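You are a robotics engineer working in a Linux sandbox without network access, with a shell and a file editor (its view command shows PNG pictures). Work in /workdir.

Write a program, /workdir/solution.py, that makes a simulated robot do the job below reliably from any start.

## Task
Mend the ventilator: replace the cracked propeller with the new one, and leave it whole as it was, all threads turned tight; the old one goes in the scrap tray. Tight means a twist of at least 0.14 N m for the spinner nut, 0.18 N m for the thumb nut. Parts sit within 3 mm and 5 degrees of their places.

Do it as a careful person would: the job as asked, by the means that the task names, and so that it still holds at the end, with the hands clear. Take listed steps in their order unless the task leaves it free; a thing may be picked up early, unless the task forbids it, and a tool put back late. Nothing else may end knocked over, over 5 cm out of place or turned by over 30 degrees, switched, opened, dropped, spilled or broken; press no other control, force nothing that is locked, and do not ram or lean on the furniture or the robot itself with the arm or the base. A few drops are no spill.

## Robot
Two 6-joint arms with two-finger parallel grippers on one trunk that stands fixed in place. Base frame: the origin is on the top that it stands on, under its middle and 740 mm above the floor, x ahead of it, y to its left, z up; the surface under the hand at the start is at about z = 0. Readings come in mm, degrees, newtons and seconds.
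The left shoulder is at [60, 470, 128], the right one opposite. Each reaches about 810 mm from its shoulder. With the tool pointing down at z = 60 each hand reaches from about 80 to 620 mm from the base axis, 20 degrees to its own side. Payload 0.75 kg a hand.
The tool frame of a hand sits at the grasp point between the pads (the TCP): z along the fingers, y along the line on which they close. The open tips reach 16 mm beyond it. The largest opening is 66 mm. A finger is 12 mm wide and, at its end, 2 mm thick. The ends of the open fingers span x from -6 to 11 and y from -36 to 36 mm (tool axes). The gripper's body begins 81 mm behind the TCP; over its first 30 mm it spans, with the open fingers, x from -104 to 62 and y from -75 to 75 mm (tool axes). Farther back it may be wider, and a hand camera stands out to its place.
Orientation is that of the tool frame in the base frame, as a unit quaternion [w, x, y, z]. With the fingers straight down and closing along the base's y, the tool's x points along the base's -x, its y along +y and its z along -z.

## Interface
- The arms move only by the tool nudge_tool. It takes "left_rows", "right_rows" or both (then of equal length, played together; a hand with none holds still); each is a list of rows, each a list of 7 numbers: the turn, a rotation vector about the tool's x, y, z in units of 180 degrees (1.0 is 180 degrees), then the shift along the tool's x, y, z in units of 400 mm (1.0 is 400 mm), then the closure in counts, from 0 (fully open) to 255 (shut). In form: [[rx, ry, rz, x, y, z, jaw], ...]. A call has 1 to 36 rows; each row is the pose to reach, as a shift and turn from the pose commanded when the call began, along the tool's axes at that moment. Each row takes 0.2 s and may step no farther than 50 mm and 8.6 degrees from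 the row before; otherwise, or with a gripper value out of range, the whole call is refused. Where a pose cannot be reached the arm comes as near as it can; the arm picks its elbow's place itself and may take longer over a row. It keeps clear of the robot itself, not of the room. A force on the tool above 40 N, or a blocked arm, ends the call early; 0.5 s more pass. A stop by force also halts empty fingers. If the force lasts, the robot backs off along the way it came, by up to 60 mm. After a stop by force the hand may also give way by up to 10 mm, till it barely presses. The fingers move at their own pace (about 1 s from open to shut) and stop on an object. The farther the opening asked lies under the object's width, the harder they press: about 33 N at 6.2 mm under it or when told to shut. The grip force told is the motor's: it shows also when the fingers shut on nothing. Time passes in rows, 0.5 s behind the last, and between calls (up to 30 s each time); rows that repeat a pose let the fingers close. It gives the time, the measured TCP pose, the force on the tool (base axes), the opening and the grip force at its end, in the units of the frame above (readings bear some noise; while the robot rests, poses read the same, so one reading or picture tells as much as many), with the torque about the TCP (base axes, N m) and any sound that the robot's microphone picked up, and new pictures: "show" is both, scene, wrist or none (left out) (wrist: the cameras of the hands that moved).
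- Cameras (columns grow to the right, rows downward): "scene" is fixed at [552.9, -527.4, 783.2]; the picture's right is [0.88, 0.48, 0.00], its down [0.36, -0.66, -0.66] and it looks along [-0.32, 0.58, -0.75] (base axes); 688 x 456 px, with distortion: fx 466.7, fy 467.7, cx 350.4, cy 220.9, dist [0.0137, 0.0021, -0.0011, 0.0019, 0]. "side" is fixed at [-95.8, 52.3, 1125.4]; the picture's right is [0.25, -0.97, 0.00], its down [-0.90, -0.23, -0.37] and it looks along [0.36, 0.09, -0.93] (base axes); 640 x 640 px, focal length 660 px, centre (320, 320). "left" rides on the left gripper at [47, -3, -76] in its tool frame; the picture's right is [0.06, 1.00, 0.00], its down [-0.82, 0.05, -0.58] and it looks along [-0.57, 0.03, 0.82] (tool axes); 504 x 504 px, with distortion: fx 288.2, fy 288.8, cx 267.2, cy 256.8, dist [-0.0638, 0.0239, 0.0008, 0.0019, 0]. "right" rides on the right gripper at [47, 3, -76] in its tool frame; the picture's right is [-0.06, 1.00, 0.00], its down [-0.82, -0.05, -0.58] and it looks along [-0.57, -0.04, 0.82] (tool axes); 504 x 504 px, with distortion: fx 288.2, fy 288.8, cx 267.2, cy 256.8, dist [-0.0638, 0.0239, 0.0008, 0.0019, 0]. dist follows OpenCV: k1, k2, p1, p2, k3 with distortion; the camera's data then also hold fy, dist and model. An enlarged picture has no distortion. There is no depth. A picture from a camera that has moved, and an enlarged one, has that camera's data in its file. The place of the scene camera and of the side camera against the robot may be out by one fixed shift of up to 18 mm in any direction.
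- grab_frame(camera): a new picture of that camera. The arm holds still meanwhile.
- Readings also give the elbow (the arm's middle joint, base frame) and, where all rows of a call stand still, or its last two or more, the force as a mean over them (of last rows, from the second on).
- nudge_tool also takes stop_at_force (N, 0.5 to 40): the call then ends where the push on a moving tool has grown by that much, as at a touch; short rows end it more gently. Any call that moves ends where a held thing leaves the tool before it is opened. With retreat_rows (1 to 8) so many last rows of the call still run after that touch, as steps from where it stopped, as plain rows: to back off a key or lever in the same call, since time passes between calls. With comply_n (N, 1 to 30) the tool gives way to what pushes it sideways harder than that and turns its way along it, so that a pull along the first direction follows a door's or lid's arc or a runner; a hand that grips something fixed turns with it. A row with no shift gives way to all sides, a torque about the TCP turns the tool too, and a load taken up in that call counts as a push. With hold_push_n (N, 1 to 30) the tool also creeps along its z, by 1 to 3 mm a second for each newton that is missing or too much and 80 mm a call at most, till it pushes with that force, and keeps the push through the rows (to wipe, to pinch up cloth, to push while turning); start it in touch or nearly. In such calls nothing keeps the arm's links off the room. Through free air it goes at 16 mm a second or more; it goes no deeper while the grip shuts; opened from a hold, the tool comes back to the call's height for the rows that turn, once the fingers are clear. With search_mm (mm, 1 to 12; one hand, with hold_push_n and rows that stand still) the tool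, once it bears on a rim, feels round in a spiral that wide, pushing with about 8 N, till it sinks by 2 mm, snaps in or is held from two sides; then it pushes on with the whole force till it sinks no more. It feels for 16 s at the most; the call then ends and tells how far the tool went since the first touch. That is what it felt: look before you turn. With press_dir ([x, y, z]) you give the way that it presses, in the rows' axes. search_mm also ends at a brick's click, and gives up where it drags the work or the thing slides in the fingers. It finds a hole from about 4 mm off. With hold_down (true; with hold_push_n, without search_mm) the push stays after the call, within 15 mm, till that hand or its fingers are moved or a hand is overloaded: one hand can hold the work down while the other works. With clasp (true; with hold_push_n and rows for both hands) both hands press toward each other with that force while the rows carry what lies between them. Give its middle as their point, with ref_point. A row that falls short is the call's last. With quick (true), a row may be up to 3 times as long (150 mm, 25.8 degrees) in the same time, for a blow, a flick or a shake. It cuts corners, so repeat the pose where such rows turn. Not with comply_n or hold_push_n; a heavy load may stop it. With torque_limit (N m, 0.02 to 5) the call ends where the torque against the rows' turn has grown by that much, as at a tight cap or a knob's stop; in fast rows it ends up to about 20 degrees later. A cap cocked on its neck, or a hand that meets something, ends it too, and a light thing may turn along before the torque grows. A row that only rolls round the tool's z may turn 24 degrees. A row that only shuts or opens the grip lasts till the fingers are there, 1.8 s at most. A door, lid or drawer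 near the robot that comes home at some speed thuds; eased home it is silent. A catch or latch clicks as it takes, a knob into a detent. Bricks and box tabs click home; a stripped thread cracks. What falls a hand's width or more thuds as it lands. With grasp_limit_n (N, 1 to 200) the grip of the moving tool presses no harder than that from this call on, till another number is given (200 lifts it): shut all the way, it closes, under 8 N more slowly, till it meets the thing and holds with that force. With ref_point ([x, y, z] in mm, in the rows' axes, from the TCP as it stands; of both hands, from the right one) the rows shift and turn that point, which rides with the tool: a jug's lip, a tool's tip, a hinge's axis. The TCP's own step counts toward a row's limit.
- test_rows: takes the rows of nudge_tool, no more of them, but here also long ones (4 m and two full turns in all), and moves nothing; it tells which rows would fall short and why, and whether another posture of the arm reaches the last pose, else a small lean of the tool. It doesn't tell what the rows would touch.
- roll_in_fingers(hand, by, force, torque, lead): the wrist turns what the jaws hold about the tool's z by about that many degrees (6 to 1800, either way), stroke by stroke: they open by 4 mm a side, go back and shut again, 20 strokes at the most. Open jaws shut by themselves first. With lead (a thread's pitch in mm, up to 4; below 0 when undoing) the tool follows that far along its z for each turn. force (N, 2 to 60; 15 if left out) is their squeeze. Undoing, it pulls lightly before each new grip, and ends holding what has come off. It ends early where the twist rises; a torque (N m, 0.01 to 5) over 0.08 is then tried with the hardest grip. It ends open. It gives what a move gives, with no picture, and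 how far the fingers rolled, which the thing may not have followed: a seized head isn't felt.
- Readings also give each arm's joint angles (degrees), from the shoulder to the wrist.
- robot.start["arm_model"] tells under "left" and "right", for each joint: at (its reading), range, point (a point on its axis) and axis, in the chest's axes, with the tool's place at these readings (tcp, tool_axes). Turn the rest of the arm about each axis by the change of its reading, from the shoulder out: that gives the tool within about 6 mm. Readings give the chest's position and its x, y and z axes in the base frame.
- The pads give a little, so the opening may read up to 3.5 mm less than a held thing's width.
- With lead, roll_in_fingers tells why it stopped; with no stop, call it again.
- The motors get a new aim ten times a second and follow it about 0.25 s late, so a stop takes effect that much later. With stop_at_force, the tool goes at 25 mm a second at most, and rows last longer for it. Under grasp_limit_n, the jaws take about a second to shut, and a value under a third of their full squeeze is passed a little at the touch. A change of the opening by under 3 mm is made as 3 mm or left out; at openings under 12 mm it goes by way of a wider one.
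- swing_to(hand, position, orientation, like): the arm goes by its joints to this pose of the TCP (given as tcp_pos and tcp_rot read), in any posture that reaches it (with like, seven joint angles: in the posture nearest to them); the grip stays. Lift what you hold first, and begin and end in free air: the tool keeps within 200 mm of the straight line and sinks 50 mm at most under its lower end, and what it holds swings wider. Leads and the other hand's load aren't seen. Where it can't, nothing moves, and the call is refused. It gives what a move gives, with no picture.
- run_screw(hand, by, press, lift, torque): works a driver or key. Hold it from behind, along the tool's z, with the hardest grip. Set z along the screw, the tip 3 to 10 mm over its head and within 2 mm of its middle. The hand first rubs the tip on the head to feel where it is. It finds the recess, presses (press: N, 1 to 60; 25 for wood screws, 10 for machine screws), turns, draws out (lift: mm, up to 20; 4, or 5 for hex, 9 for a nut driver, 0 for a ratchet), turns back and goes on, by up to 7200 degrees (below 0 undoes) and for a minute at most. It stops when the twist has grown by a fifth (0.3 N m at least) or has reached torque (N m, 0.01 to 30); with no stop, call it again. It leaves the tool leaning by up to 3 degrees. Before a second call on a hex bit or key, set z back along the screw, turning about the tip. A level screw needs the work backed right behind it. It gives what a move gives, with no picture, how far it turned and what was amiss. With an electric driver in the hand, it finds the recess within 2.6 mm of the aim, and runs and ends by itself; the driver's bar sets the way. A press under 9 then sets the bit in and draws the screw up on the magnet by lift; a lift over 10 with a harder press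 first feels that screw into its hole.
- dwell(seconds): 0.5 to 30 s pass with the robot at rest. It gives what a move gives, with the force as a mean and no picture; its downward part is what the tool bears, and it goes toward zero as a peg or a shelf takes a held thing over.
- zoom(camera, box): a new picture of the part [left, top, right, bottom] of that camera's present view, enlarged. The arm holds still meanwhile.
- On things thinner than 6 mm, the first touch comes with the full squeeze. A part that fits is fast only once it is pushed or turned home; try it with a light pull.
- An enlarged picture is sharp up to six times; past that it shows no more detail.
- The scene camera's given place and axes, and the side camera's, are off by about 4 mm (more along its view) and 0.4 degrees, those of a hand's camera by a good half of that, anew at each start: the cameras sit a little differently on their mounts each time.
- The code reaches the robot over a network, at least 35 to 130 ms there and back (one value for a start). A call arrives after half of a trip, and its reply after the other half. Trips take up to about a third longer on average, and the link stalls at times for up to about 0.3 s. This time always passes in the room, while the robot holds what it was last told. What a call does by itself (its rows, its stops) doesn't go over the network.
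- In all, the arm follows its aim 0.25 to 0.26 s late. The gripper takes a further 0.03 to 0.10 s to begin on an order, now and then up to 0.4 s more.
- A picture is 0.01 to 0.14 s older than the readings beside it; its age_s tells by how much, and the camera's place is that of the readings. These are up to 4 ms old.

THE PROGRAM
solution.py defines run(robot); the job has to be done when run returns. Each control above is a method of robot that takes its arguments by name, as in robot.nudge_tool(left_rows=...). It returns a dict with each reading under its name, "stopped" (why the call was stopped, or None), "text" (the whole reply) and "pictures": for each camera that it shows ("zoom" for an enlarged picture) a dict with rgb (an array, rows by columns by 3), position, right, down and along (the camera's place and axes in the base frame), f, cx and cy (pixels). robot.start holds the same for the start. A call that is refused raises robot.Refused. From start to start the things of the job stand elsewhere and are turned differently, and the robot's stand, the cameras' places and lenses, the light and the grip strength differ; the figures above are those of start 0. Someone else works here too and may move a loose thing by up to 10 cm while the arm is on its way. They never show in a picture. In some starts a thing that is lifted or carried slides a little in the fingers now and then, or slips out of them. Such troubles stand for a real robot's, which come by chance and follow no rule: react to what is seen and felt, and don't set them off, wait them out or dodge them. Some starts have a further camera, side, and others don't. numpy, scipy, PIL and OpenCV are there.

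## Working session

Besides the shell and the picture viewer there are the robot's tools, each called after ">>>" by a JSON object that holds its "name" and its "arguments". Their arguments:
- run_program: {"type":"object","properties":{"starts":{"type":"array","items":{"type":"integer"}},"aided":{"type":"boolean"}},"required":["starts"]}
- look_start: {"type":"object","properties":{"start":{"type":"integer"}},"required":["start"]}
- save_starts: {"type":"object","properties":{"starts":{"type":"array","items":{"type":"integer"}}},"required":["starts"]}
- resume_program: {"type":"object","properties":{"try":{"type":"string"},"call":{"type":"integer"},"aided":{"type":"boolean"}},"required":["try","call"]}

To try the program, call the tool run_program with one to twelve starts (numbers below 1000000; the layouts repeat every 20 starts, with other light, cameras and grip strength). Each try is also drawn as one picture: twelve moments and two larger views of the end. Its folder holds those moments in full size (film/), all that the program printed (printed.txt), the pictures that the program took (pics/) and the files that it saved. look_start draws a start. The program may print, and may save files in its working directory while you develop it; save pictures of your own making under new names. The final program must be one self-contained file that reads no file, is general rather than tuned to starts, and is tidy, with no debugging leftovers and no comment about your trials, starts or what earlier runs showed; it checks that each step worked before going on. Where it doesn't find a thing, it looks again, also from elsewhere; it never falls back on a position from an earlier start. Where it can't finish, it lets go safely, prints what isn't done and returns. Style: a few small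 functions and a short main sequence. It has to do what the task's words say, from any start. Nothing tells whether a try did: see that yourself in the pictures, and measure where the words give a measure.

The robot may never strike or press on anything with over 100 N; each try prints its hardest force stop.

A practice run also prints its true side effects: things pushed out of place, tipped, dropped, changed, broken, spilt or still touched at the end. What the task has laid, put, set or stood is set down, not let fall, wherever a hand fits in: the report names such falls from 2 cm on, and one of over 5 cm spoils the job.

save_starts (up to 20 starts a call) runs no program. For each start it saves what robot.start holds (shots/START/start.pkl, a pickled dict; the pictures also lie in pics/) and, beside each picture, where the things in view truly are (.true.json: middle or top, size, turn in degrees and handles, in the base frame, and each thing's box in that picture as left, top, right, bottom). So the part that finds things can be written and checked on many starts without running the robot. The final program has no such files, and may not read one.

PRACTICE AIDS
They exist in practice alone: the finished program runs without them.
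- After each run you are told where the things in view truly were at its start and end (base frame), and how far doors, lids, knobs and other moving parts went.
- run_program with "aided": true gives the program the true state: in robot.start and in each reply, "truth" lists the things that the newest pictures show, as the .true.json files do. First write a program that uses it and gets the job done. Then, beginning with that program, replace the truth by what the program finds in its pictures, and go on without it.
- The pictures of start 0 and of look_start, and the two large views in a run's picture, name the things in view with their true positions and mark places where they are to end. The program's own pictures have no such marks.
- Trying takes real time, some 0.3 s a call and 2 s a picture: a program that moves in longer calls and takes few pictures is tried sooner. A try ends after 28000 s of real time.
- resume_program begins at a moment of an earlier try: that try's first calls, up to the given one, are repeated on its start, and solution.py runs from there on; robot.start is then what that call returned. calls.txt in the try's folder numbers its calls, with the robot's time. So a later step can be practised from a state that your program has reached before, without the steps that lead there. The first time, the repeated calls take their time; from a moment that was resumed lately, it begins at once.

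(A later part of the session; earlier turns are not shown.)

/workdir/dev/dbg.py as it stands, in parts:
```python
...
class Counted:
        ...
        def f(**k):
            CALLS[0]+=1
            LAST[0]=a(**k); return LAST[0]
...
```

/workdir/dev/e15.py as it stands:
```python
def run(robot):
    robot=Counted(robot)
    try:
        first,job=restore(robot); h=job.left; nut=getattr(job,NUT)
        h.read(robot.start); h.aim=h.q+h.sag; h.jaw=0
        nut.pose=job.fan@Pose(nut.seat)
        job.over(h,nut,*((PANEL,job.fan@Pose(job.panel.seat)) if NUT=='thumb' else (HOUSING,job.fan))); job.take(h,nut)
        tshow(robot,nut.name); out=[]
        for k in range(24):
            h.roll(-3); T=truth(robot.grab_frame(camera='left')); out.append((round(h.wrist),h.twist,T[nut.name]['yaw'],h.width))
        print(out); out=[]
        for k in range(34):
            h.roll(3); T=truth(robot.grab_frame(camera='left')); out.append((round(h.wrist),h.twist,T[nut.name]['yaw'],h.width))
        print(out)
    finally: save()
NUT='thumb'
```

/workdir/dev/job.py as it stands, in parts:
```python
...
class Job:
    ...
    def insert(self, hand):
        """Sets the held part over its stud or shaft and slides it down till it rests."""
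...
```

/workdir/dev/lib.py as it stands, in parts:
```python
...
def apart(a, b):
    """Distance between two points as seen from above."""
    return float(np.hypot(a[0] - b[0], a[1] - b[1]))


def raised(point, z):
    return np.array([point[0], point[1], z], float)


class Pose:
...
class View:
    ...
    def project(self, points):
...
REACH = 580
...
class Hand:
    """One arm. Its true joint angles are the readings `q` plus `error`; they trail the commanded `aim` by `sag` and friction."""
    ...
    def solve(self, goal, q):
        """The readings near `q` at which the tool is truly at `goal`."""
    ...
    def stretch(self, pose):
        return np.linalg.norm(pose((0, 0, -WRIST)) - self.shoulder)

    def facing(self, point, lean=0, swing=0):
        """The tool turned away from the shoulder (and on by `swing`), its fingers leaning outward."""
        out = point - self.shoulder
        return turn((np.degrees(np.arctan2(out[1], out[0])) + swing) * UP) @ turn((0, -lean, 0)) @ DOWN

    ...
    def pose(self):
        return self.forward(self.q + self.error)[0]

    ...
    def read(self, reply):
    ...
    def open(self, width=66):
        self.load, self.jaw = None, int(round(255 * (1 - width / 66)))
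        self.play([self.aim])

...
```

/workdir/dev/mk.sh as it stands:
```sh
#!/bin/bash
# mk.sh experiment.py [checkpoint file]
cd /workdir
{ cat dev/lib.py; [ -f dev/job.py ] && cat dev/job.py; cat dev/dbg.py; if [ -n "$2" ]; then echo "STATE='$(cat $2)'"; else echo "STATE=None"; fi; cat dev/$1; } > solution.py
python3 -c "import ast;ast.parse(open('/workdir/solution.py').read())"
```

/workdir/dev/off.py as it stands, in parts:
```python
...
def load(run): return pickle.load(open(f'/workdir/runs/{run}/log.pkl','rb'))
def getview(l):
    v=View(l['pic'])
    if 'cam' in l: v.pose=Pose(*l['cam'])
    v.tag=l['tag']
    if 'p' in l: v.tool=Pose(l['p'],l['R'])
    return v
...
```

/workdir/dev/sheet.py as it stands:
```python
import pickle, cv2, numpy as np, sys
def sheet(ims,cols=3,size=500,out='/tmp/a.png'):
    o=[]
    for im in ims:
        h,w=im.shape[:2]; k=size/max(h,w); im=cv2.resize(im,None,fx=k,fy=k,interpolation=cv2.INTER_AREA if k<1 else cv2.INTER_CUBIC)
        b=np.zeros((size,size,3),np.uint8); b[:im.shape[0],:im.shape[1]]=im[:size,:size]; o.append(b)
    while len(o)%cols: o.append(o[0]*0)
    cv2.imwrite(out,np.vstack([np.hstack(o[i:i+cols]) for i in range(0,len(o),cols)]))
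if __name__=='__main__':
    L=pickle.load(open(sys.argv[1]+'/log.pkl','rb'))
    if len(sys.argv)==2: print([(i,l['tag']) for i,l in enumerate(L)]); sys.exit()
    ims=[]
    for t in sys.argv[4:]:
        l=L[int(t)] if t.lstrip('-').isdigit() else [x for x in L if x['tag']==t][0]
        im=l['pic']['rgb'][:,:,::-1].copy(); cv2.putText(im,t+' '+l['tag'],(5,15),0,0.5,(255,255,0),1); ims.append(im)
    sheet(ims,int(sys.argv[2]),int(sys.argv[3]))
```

>>> {"name": "resume_program", "arguments": {"try": "020_start0", "call": 403, "aided": true}}

```text
start 0: the program ran to its end; ended at 746 s after 128 calls; force stops 0; side effects: kf nut is still touched; picture: runs/021_start0/film.png
truly, at the start (base frame, mm): propeller middle [184.0, -102.0, 16.0], turned 41.0 degrees; louvre panel middle [307.0, 100.0, 105.0], turned -90.0 degrees; spinner nut middle [320.0, 100.0, 83.0], turned -90.0 degrees; thumb nut middle [213.0, 100.0, 100.0], turned -90.0 degrees; cracked propeller middle [321.0, 100.0, 54.0], turned -90.0 degrees; scrap tray top [420.0, -150.0, 4.0], turned -90.0 degrees; scrap tray middle [420.0, -150.0, 15.0], turned -90.0 degrees
truly, at the end (base frame, mm): propeller middle [320.0, 102.0, 54.0], turned 7.0 degrees; louvre panel middle [307.0, 101.0, 105.0], turned -90.0 degrees; spinner nut middle [320.0, 100.0, 83.0], turned -158.0 degrees; thumb nut middle [213.0, 100.0, 100.0], turned -88.0 degrees; cracked propeller middle [423.0, -147.0, 20.0], turned -110.0 degrees; scrap tray top [420.0, -150.0, 4.0], turned -90.0 degrees; scrap tray middle [420.0, -150.0, 15.0], turned -90.0 degrees
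 [213.66 101.99 110.13] F [ 1.  -4.2  0.2] w 25.4 
  l roll 3 t=732.8 q6 84.7 a-q -2.55 Mz 0.42 p [213.57 101.99 110.13] F [-0.2 -2.5  2.6] w 25.4 
  l roll 3 t=733.9 q6 82.1 a-q -2.95 Mz 0.47 p [212.78 101.98 110.23] F [ 0.4 -2.5  1.5] w 25.5 
  l roll 3 t=734.8 q6 78.8 a-q -2.65 Mz 0.38 p [212.19 101.89 110.34] F [-0.5 -3.3  2.4] w 25.7 
  l roll 3 t=735.6 q6 75.9 a-q -2.75 Mz 0.38 p [211.49 102.11 110.15] F [-0.6 -2.8  2.6] w 25.7 
  l roll 3 t=736.4 q6 72.1 a-q -1.95 Mz 0.26 p [210.7  102.38 110.05] F [-2.7 -3.3  6.6] w 25.5 
  l roll 3 t=737.2 q6 69.2 a-q -2.05 Mz 0.22 p [210.26 102.61 109.87] F [-2.3  0.9 -0.3] w 25.2 
  l roll 3 t=738.0 q6 66.2 a-q -2.05 Mz 0.15 p [209.24 103.15 110.23] F [-5.2  2.1 -0.8] w 24.8 
  l roll 3 t=738.9 q6 63.4 a-q -2.25 Mz 0.27 p [208.74 103.52 110.24] F [-4.9  1.7  3.6] w 24.6 
  l roll 3 t=739.7 q6 60.6 a-q -2.45 Mz 0.32 p [208.62 103.68 110.05] F [-5.5  3.7  0.1] w 24.6 
  l roll 3 t=740.6 q6 57.7 a-q -2.55 Mz 0.36 p [208.41 103.98 110.04] F [-5.8  4.4  0.4] w 24.6 
  l roll 3 t=741.4 q6 54.7 a-q -2.55 Mz 0.38 p [208.12 104.19 110.05] F [-5.6  4.9  1.1] w 24.7 
  l roll 3 t=742.2 q6 51.6 a-q -2.45 Mz 0.32 p [207.65 104.67 109.85] F [-7.   5.8  4.7] w 24.2 
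  l roll 3 t=743.0 q6 48.4 a-q -2.25 Mz 0.26 p [207.36 105.16 109.75] F [-8.3  8.7  4.7] w 23.9 
  l roll 3 t=743.9 q6 45.4 a-q -2.25 Mz 0.27 p [206.89 105.67 109.86] F [-8.2  9.5  4.2] w 23.4 
  l roll 3 t=744.7 q6 41.7 a-q -1.55 Mz 0.15 p [206.49 106.78 109.79] F [-7.6 11.   8.9] w 22.5 
  l roll 3 t=745.5 q6 38.8 a-q -1.65 Mz 0.24 p [206.46 107.39 109.77] F [-9.  12.3  9.1] w 21.8 
[(-137, 0.04, -43.0, 25.2), (-134, 0.07, -46.0, 25.2), (-131, 0.07, -49.0, 25.2), (-129, 0.03, -52.0, 25.2), (-125, 0.06, -55.0, 25.2), (-122, 0.08, -58.0, 25.2), (-120, 0.13, -60.0, 25.2), (-117, 0.13, -64.0, 25.2), (-114, 0.2, -66.0, 25.2), (-111, 0.17, -69.0, 25.2), (-108, 0.22, -71.0, 25.2), (-105, 0.22, -73.0, 25.2), (-102, 0.25, -74.0, 25.2), (-99, 0.27, -76.0, 25.2), (-96, 0.26, -78.0, 25.2), (-93, 0.36, -80.0, 25.2), (-91, 0.35, -82.0, 25.4), (-88, 0.39, -84.0, 25.4), (-85, 0.42, -86.0, 25.4), (-82, 0.47, -86.0, 25.5), (-79, 0.38, -87.0, 25.7), (-76, 0.38, -87.0, 25.7), (-72, 0.26, -87.0, 25.5), (-69, 0.22, -87.0, 25.2), (-66, 0.15, -87.0, 24.8), (-63, 0.27, -87.0, 24.6), (-61, 0.32, -88.0, 24.6), (-58, 0.36, -88.0, 24.6), (-55, 0.38, -88.0, 24.7), (-52, 0.32, -88.0, 24.2), (-48, 0.26, -88.0, 23.9), (-45, 0.27, -88.0, 23.4), (-42, 0.15, -88.0, 22.5), (-39, 0.24, -88.0, 21.8)]
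```

View /tmp/a.png

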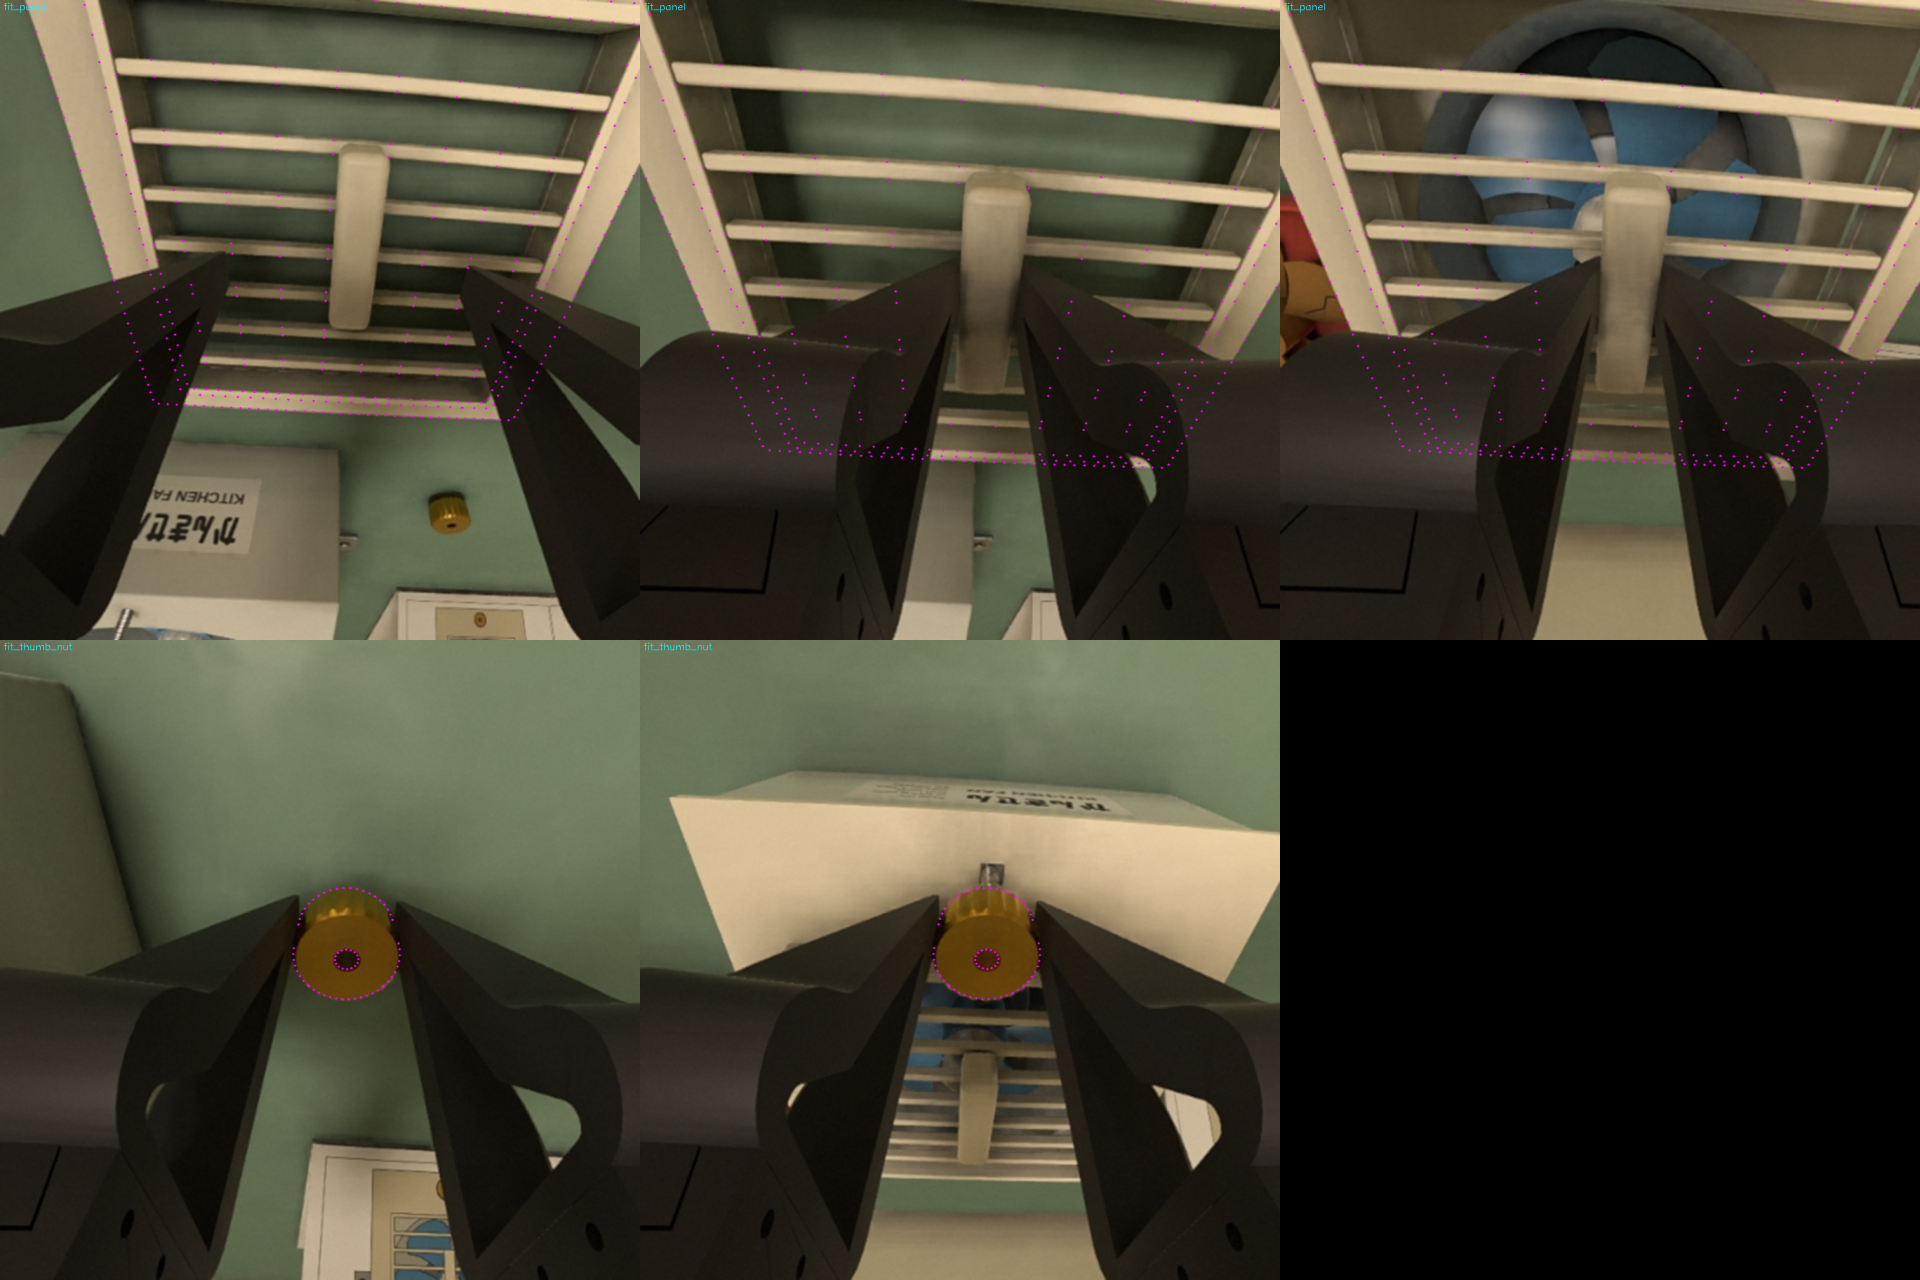

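```bash
cd /workdir && grep -n '^\[(' runs/021_start0/printed.txt; grep truth runs/021_start0/printed.txt | cut -c1-200; python3 - <<'E'
import pickle,numpy as np,cv2,glob
import sys; sys.path.insert(0,'/workdir/dev')
from sheet import sheet
ims=[]
for s in range(0,40,2):
    d=pickle.load(open(f'/workdir/shots/{s}/start.pkl','rb'))
    ims.append(np.asarray(d['pictures']['left' if s%4 else 'right']['rgb'])[:,:,::-1].copy())
sheet(ims,5,380)
E
```

```text
37:[(-69, -0.34, -85.0, 26.3), (-72, -0.26, -85.0, 26.3), (-76, -0.3, -85.0, 26.3), (-79, -0.04, -85.0, 25.9), (-82, -0.11, -84.0, 25.6), (-85, -0.16, -84.0, 25.4), (-88, -0.24, -84.0, 25.4), (-90, -0.26, -84.0, 25.2), (-93, -0.29, -84.0, 25.2), (-96, -0.36, -84.0, 25.2), (-99, -0.36, -81.0, 25.2), (-102, -0.28, -78.0, 25.2), (-106, -0.24, -75.0, 25.2), (-109, -0.2, -71.0, 25.2), (-112, -0.18, -69.0, 25.2), (-115, -0.12, -65.0, 25.2), (-118, -0.1, -63.0, 25.2), (-121, -0.08, -59.0, 25.2), (-124, -0.1, -56.0, 25.2), (-127, -0.09, -53.0, 25.2), (-130, -0.07, -50.0, 25.2), (-133, -0.09, -47.0, 25.2), (-136, -0.08, -44.0, 25.2), (-139, -0.06, -41.0, 25.2)]
72:[(-137, 0.04, -43.0, 25.2), (-134, 0.07, -46.0, 25.2), (-131, 0.07, -49.0, 25.2), (-129, 0.03, -52.0, 25.2), (-125, 0.06, -55.0, 25.2), (-122, 0.08, -58.0, 25.2), (-120, 0.13, -60.0, 25.2), (-117, 0.13, -64.0, 25.2), (-114, 0.2, -66.0, 25.2), (-111, 0.17, -69.0, 25.2), (-108, 0.22, -71.0, 25.2), (-105, 0.22, -73.0, 25.2), (-102, 0.25, -74.0, 25.2), (-99, 0.27, -76.0, 25.2), (-96, 0.26, -78.0, 25.2), (-93, 0.36, -80.0, 25.2), (-91, 0.35, -82.0, 25.4), (-88, 0.39, -84.0, 25.4), (-85, 0.42, -86.0, 25.4), (-82, 0.47, -86.0, 25.5), (-79, 0.38, -87.0, 25.7), (-76, 0.38, -87.0, 25.7), (-72, 0.26, -87.0, 25.5), (-69, 0.22, -87.0, 25.2), (-66, 0.15, -87.0, 24.8), (-63, 0.27, -87.0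, 24.6), (-61, 0.32, -88.0, 24.6), (-58, 0.36, -88.0, 24.6), (-55, 0.38, -88.0, 24.7), (-52, 0.32, -88.0, 24.2), (-48, 0.26, -88.0, 23.9), (-45, 0.27, -88.0, 23.4), (-42, 0.15, -88.0, 22.5), (-39, 0.24, -88.0, 21.8)]
   fit #0 PANEL [319.28 106.35  85.6 ] rot [0.11 0.14 0.84] moved [-1.36  1.26  0.6 ] hits 360 0.91 truth [307.0, 101.0] foot 85.0 tilt 0 yaw -90.0
   fit #1 PANEL [320.87 105.38  85.15] rot [-0.05  0.    0.93] moved [0.23 0.28 0.15] hits 302 0.88 truth [307.0, 101.0] foot 85.0 tilt 0 yaw -90.0
   truth thumb nut [213.0, 100.0, 100.0] yaw -85.0 tilt 0 [90.0, 110.0]
```

View /tmp/a.png

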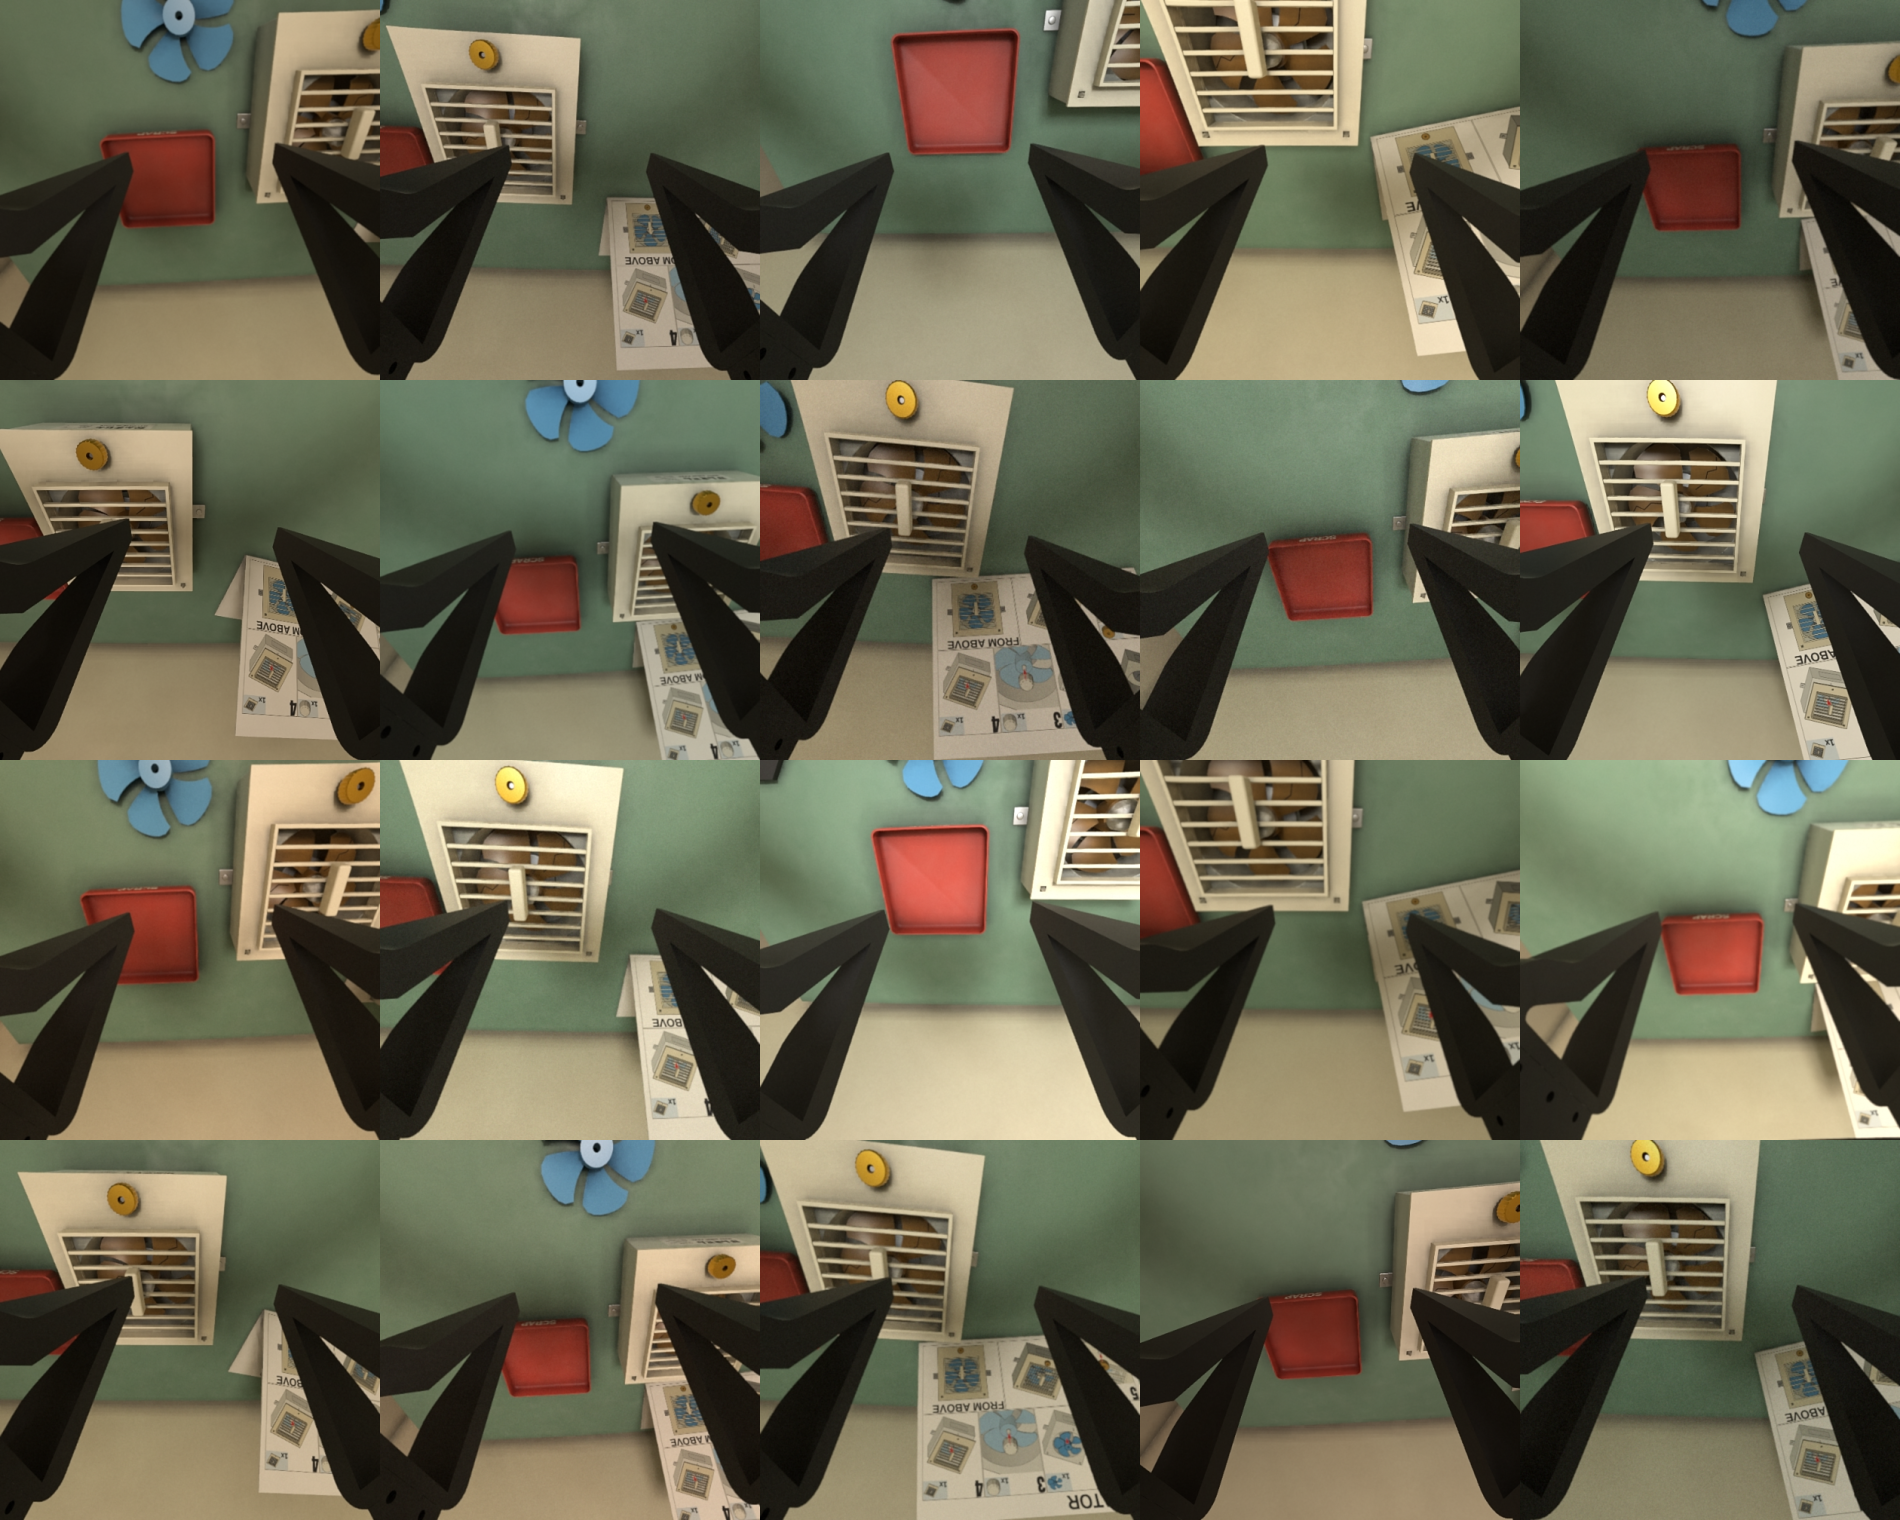

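```bash
cd /workdir && sed -i "s/^NUT='thumb'/NUT='spinner'/; s/range(34)/range(26)/" dev/e15.py && dev/mk.sh e15.py runs/020_start0/ck_fit_panel.txt
cat > /tmp/v.py <<'E'
exec(open('/workdir/dev/off.py').read())
L=load('020_start0'); L2=load('018_start0')
def ray(l,px):
    v=getview(l); v.pose=Pose(*l['mount'])
    K=np.array([[v.f[0],0,v.centre[0]],[0,v.f[1],v.centre[1]],[0,0,1]])
    xy=cv2.undistortPoints(np.array([[px]],float),K,v.dist)[0,0]
    return v.pose.p, v.pose.R@np.r_[xy,1]
k=504/640
for name,px,depth in (('junction',(145,337),40),('knuckle',(80,330),38),('edge',(0,365),36),('innerlow',(258,640),45),('innermid',(295,410),62),('junctionR',(530,356),40),('knuckleR',(590,356),38),('innerlowR',(430,640),45)):
    o,d=ray(L[8],(px[0]*k,px[1]*k)); print(name,o+d*depth, 'w',L[8]['w'])
E
python3 /tmp/v.py
```

```text
junction [ 24.2  -24.92 -42.59] w 13.4
knuckle [ 25.63 -31.15 -43.77] w 13.4
edge [ 23.44 -38.16 -47.44] w 13.4
innerlow [ -9.63 -11.64 -60.75] w 13.4
innermid [  1.79  -9.4  -32.08] w 13.4
junctionR [ 25.09  17.89 -43.83] w 13.4
knuckleR [ 26.68  23.29 -45.39] w 13.4
innerlowR [ -8.25  10.24 -60.73] w 13.4
```

>>> {"name": "resume_program", "arguments": {"try": "020_start0", "call": 300, "aided": true}}

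```text
start 0: the program ran to its end; ended at 578 s after 118 calls; force stops 0; side effects: kf spinner is still touched; picture: runs/022_start0/film.png
truly, at the start (base frame, mm): propeller middle [184.0, -102.0, 16.0], turned 41.0 degrees; louvre panel middle [307.0, 100.0, 105.0], turned -90.0 degrees; spinner nut middle [320.0, 100.0, 83.0], turned -90.0 degrees; thumb nut middle [213.0, 100.0, 100.0], turned -90.0 degrees; cracked propeller middle [321.0, 100.0, 54.0], turned -90.0 degrees; scrap tray top [420.0, -150.0, 4.0], turned -90.0 degrees; scrap tray middle [420.0, -150.0, 15.0], turned -90.0 degrees
truly, at the end (base frame, mm): propeller middle [320.0, 102.0, 54.0], turned 7.0 degrees; louvre panel middle [43.0, 196.0, 20.0], turned -90.0 degrees; spinner nut middle [320.0, 100.0, 83.0], turned -158.0 degrees; thumb nut middle [251.0, 281.0, 10.0], turned -57.0 degrees; cracked propeller middle [423.0, -147.0, 20.0], turned -110.0 degrees; scrap tray top [420.0, -150.0, 4.0], turned -90.0 degrees; scrap tray middle [420.0, -150.0, 15.0], turned -90.0 degrees; fan leaflet middle [528.0, 476.0, 133.0], turned -94.0 degrees
1.19 105.04  91.95] F [-0.6  0.5 -0.2] w 29.8 
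  l roll 3 t=563.5 q6 100.9 a-q -1.55 Mz 0.06 p [321.19 105.04  91.95] F [ 1.8 -3.5  1.5] w 29.8 
  l roll 3 t=564.3 q6 97.5 a-q -1.15 Mz 0.02 p [321.19 105.04  91.95] F [ 1.  -2.7  1. ] w 29.8 
  l roll 3 t=565.1 q6 94.8 a-q -1.45 Mz 0.04 p [321.19 105.07  91.96] F [ 2.1 -3.   1. ] w 29.8 
  l roll 3 t=566.0 q6 91.7 a-q -1.35 Mz 0.04 p [321.18 105.04  91.93] F [ 2.2 -2.5  3.3] w 29.8 
  l roll 3 t=566.8 q6 88.7 a-q -1.35 Mz 0.06 p [321.19 105.04  91.93] F [ 1.3 -2.3  1.7] w 29.8 
  l roll 3 t=567.6 q6 85.7 a-q -1.35 Mz 0.05 p [321.19 105.04  91.93] F [ 2.6 -2.9  0.7] w 29.8 
  l roll 3 t=568.5 q6 82.6 a-q -1.25 Mz 0.0 p [321.19 105.04  91.93] F [ 1.4 -3.4  0.5] w 29.8 
  l roll 3 t=569.3 q6 80.0 a-q -1.65 Mz 0.08 p [321.21 105.06  91.93] F [ 0.9 -1.6 -0.1] w 29.8 
  l roll 3 t=570.1 q6 76.9 a-q -1.55 Mz 0.16 p [321.19 105.03  91.93] F [ 1.  -0.8  0.5] w 29.8 
  l roll 3 t=571.0 q6 74.0 a-q -1.65 Mz 0.19 p [321.19 105.03  91.93] F [ 1.  -2.3 -0.2] w 29.8 
  l roll 3 t=571.8 q6 71.2 a-q -1.85 Mz 0.22 p [321.18 105.04  91.84] F [ 1.  -4.3  0. ] w 29.8 
  l roll 3 t=572.6 q6 68.5 a-q -2.15 Mz 0.22 p [321.18 105.04  91.84] F [ 1.8 -1.3  0.1] w 29.8 
  l roll 3 t=573.4 q6 65.5 a-q -2.15 Mz 0.24 p [321.18 105.04  91.84] F [ 1.9 -0.6 -0.6] w 29.8 
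  l roll 3 t=574.3 q6 62.4 a-q -2.05 Mz 0.24 p [321.18 105.04  91.84] F [ 0.1 -1.2 -0.7] w 29.8 
  l roll 3 t=575.1 q6 59.8 a-q -2.45 Mz 0.32 p [321.19 105.13  91.84] F [-1.7  2.2  0.2] w 29.8 
  l roll 3 t=575.9 q6 56.4 a-q -2.05 Mz 0.29 p [321.19 105.13  91.84] F [ 1.1 -0.5 -0.3] w 29.8 
  l roll 3 t=576.7 q6 55.2 a-q -3.85 Mz 0.71 p [321.21 105.15  91.83] F [ 0.6 -2.1 -0.2] w 29.8 
  l roll 3 t=577.6 q6 52.0 a-q -3.65 Mz 0.64 p [321.01 105.14  91.82] F [-1.9 -1.3  1.2] w 30.2 
[(-125, 0.05, -88.0, 29.8), (-122, 0.05, -91.0, 29.8), (-119, 0.05, -95.0, 29.8), (-116, 0.07, -97.0, 29.8), (-113, 0.04, -101.0, 29.8), (-110, 0.06, -104.0, 29.8), (-107, 0.05, -106.0, 29.8), (-104, 0.07, -109.0, 29.8), (-101, 0.06, -112.0, 29.8), (-97, 0.02, -116.0, 29.8), (-95, 0.04, -118.0, 29.8), (-92, 0.04, -121.0, 29.8), (-89, 0.06, -124.0, 29.8), (-86, 0.05, -127.0, 29.8), (-83, 0.0, -131.0, 29.8), (-80, 0.08, -133.0, 29.8), (-77, 0.16, -136.0, 29.8), (-74, 0.19, -139.0, 29.8), (-71, 0.22, -142.0, 29.8), (-68, 0.22, -145.0, 29.8), (-65, 0.24, -148.0, 29.8), (-62, 0.24, -151.0, 29.8), (-60, 0.32, -153.0, 29.8), (-56, 0.29, -157.0, 29.8), (-55, 0.71, -158.0, 29.8), (-52, 0.64, -158.0, 30.2)]
```

```bash
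cd /workdir && grep -n '^\[(' runs/022_start0/printed.txt
```

```text
38:[(-57, -0.24, -156.0, 29.8), (-60, -0.29, -153.0, 29.8), (-63, -0.26, -150.0, 29.8), (-66, -0.26, -147.0, 29.8), (-69, -0.21, -144.0, 29.8), (-72, -0.21, -141.0, 29.8), (-75, -0.11, -138.0, 29.8), (-78, -0.08, -134.0, 29.8), (-82, -0.05, -131.0, 29.8), (-84, -0.07, -129.0, 29.8), (-88, -0.06, -125.0, 29.8), (-91, -0.03, -122.0, 29.8), (-94, -0.02, -119.0, 29.8), (-97, -0.06, -116.0, 29.8), (-100, -0.02, -113.0, 29.8), (-103, -0.08, -110.0, 29.8), (-105, -0.06, -108.0, 29.8), (-108, -0.09, -105.0, 29.8), (-111, -0.09, -102.0, 29.8), (-114, -0.07, -99.0, 29.8), (-117, -0.01, -96.0, 29.8), (-121, -0.03, -92.0, 29.8), (-124, -0.02, -89.0, 29.8), (-127, -0.02, -86.0, 29.8)]
65:[(-125, 0.05, -88.0, 29.8), (-122, 0.05, -91.0, 29.8), (-119, 0.05, -95.0, 29.8), (-116, 0.07, -97.0, 29.8), (-113, 0.04, -101.0, 29.8), (-110, 0.06, -104.0, 29.8), (-107, 0.05, -106.0, 29.8), (-104, 0.07, -109.0, 29.8), (-101, 0.06, -112.0, 29.8), (-97, 0.02, -116.0, 29.8), (-95, 0.04, -118.0, 29.8), (-92, 0.04, -121.0, 29.8), (-89, 0.06, -124.0, 29.8), (-86, 0.05, -127.0, 29.8), (-83, 0.0, -131.0, 29.8), (-80, 0.08, -133.0, 29.8), (-77, 0.16, -136.0, 29.8), (-74, 0.19, -139.0, 29.8), (-71, 0.22, -142.0, 29.8), (-68, 0.22, -145.0, 29.8), (-65, 0.24, -148.0, 29.8), (-62, 0.24, -151.0, 29.8), (-60, 0.32, -153.0, 29.8), (-56, 0.29, -157.0, 29.8), (-55, 0.71, -158.0, 29.8), (-52, 0.64, -158.0, 30.2)]
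```

```bash
cd /workdir && cat > /tmp/v.py <<'E'
exec(open('/workdir/dev/off.py').read())
L=load('020_start0'); L2=load('018_start0')
FINGER = np.array([(-0.3, 0, 15.6), (7.7, 0, 15.6), (9.3, 2.6, 12.5), (14.3, 15.7, -14.5), (24.6, 14, -43), (26.5, 21, -44.5), (26.5,36,-44.5), (24, 70, -44.5), (-25, 70, -62), (-13, 4, -62), (-11.7, 2.7, -14.5), (-2.4, 0.2, 12.5)])
ims=[]
for l in (L[7],L[8],L[14],L2[6],L2[12],L2[17]):
    v=getview(l); v.pose=Pose(*l['mount']); im=v.rgb[:,:,::-1].copy(); im=(255*(im/255)**0.6).astype(np.uint8)
    for s in (-1,1):
        uv=v.project((FINGER+(0,l['w']/2,0))*(1,s,1))
        cv2.polylines(im,[np.int32(uv)],True,(255,0,255),1)
    ims.append(im)
sheet(ims,3,600)
E
python3 /tmp/v.py
```

```text
(no output)
```

View /tmp/a.png

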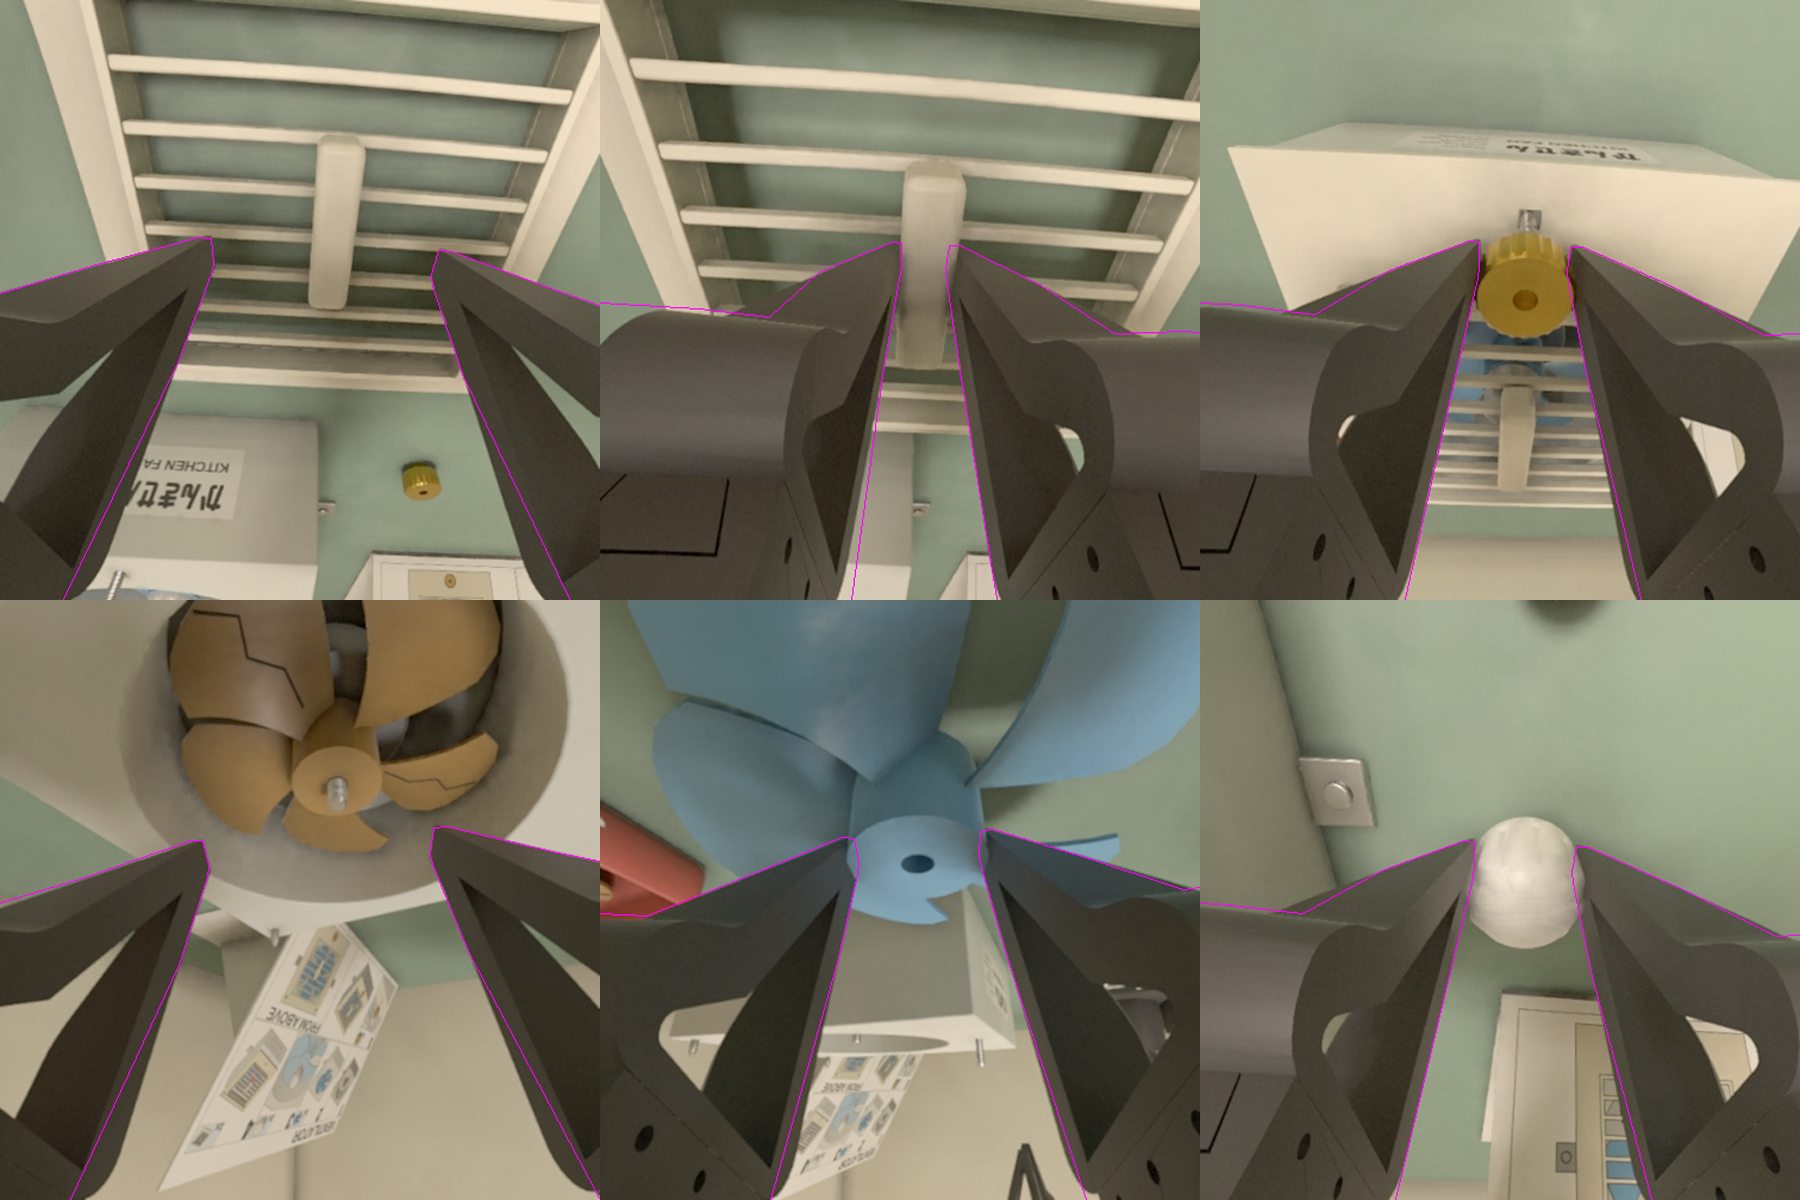

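```bash
cd /workdir && cat > /tmp/v.py <<'E'
exec(open('/workdir/dev/off.py').read())
import json
class Rb: pass
for s in range(20):
    r=Rb(); r.start=pickle.load(open(f'/workdir/shots/{s}/start.pkl','rb'))
    if s==0: print(r.start['arm_model']['right']['range'])
    T={}
    for c in ('scene','left','right','side'):
        f=f'/workdir/shots/{s}/pics/000_{c}.true.json'
        if os.path.exists(f): T.update({t['name']:t for t in json.load(open(f))['things'] if 'centre' in t})
    h=Hand(r,'right'); fan=np.array(T['louvre panel']['centre'])+(13,0,0); top=raised(fan,160)
    lean=next(a for a in range(45) if a == 44 or h.stretch(Pose(top, h.facing(top, a))) < REACH)
    p=raised(T['propeller']['centre'],39); out=[]
    q0=np.array([45,20,50,0,90,0.])
    for pt in (p,raised(p,160),raised(fan,77),raised(T['scrap tray']['centre'],43)):
        try: out.append(h.solve(Pose(pt,h.facing(pt,lean)),q0).round())
        except Trouble: out.append(None)
    print(s,fan[:2],'lean',lean,'new',p[:2],'d',round(apart(p,h.shoulder)),*out,'leaflet',T.get('fan leaflet',{}).get('centre'),T.get('fan leaflet',{}).get('yaw'))
E
python3 /tmp/v.py
```

```text
[[-175.0, 175.0], [-104.0, 70.0], [0.0, 0.0], [2.0, 178.0], [-175.0, 175.0], [-105.0, 126.0], [-175.0, 175.0]]
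0 [320. 100.] lean 26 new [ 184. -102.] d 388 [ 71.   4. 129.  -0.  21.  -0.] [ 71.  -8. 117.  -0.  46.  -0.] [65. 42. 59. -0. 53. -0.] [ 42.  18. 107.  -0.  29.  -0.] leaflet None None
1 [420. 100.] lean 39 new [175. -70.] d 416 [ 74.   6. 132.   0.   2.  -0.] [ 74.  -8. 122.  -0.  28.  -0.] [58. 45. 57.  0. 39. -0.] [35. 27. 98.  0. 16. -0.] leaflet None None
2 [370. 100.] lean 32 new [ 174. -109.] d 378 [ 73.   1. 135.  -0.  11.  -0.] [ 73. -13. 123.  -0.  38.  -0.] [61. 43. 58. -0. 47. -0.] [ 38.  22. 103.  -0.  23.  -0.] leaflet None None
3 [370. 100.] lean 32 new [ 181. -140.] d 351 [ 70.  -3. 141.   0.  10.  -0.] [ 70. -18. 128.   0.  38.  -0.] [61. 43. 58.  0. 47. -0.] [ 38.  22. 103.   0.  23.  -0.] leaflet [634.0, 333.0, 133.0] -92.0
4 [220.  50.] lean 4 new [ 121. -186.] d 291 [ 78.  -3. 132.  -0.  46.  -0.] [ 78. -14. 118.  -0.  72.  -0.] [73. 39. 61. -0. 77. -0.] [ 46.  11. 114.  -0.  52.  -0.] leaflet [456.0, 418.0, 133.0] -106.0
5 [270.  50.] lean 9 new [  71. -181.] d 289 [ 88.  -5. 136.  -0.  40.  -0.] [ 88. -17. 122.  -0.  67.  -0.] [68. 39. 61. -0. 71. -0.] [ 41.  14. 110.  -0.  48.  -0.] leaflet [484.0, 399.0, 133.0] -104.0
6 [270. 100.] lean 21 new [ 125. -180.] d 297 [ 77.  -9. 143.   0.  25.  -0.] [ 77. -23. 129.   0.  53.  -0.] [70. 41. 60.  0. 59. -0.] [ 46.  14. 112.   0.  33.  -0.] leaflet [439.0, 457.0, 133.0] -77.0
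7 [370. 100.] lean 32 new [ 161. -123.] d 361 [ 74.  -1. 139.  -0.  11.  -0.] [ 74. -16. 126.  -0.  38.  -0.] [61. 43. 58. -0. 47. -0.] [ 38.  22. 103.  -0.  23.  -0.] leaflet [589.0, 447.0, 133.0] -80.0
8 [420.  50.] lean 28 new [207. -90.] d 408 [ 69.   7. 126.   0.  19.  -0.] [ 69.  -6. 114.   0.  43.  -0.] [55. 42. 59.  0. 51. -0.] [30. 25. 96.  0. 31. -0.] leaflet None None
9 [220.  50.] lean 4 new [  86. -179.] d 292 [ 85.  -2. 132.   0.  46.  -0.] [ 85. -14. 118.   0.  72.  -0.] [73. 39. 61.  0. 77. -0.] [ 46.  11. 114.   0.  52.  -0.] leaflet [476.0, 256.0, 133.0] -91.0
10 [420.  50.] lean 28 new [174. -65.] d 421 [ 74.   9. 123.   0.  20.  -0.] [ 74.  -3. 112.   0.  44.  -0.] [55. 42. 59.  0. 51. -0.] [30. 25. 96.  0. 31. -0.] leaflet None None
11 [370. 100.] lean 32 new [ 168. -111.] d 375 [ 73.   1. 136.  -0.  11.  -0.] [ 73. -14. 124.  -0.  38.  -0.] [61. 43. 58. -0. 47. -0.] [ 38.  22. 103.  -0.  23.  -0.] leaflet None None
12 [420. 100.] lean 39 new [188. -45.] d 444 [ 73.  10. 126.  -0.   4.   0.] [ 73.  -3. 116.  -0.  28.  -0.] [58. 45. 57. -0. 39. -0.] [35. 27. 98. -0. 16. -0.] leaflet [701.0, 286.0, 133.0] -87.0
13 [320.   0.] lean 2 new [ 156. -215.] d 273 [ 69.  -4. 135.   0.  48.  -0.] [ 69. -16. 120.   0.  74.  -0.] [61. 39. 61.  0. 79. -0.] [ 31.  19. 101.   0.  58.  -0.] leaflet [562.0, 349.0, 133.0] -93.0
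14 [370. 100.] lean 32 new [ 263. -132.] d 394 [ 59.   4. 132.  -0.  12.  -0.] [ 59. -10. 120.  -0.  38.  -0.] [61. 43. 58. -0. 47. -0.] [ 38.  22. 103.  -0.  23.  -0.] leaflet [613.0, 349.0, 133.0] -82.0
15 [270.  50.] lean 9 new [ 143. -168.] d 313 [ 75.  -1. 131.   0.  41.  -0.] [ 75. -13. 117.   0.  66.  -0.] [68. 39. 61.  0. 71. -0.] [ 41.  14. 109.   0.  48.  -0.] leaflet None None
16 [420.  50.] lean 28 new [171. -41.] d 443 [ 76.  12. 118.  -0.  22.  -0.] [ 76.   1. 107.  -0.  44.  -0.] [55. 42. 59. -0. 51. -0.] [30. 25. 96. -0. 31. -0.] leaflet None None
17 [370. 100.] lean 32 new [170. -67.] d 418 [ 75.   7. 127.  -0.  14.  -0.] [ 75.  -6. 116.  -0.  38.  -0.] [61. 43. 58. -0. 47. -0.] [ 38.  22. 103.  -0.  23.  -0.] leaflet [627.0, 336.0, 133.0] -80.0
18 [320.   0.] lean 2 new [ 174. -264.] d 235 [ 61. -11. 142.  -0.  47.  -0.] [ 61. -23. 126.  -0.  75.  -0.] [61. 39. 61. -0. 79. -0.] [ 31.  19. 101.  -0.  58.  -0.] leaflet [536.0, 371.0, 133.0] -72.0
19 [270.   0.] lean 0 new [  73. -250.] d 220 [ 87. -13. 143.   0.  50.  -0.] [ 87. -25. 127.   0.  77.  -0.] [66. 35. 67.  0. 78. -0.] [ 35.  14. 109.   0.  57.  -0.] leaflet [478.0, 345.0, 133.0] -78.0
```

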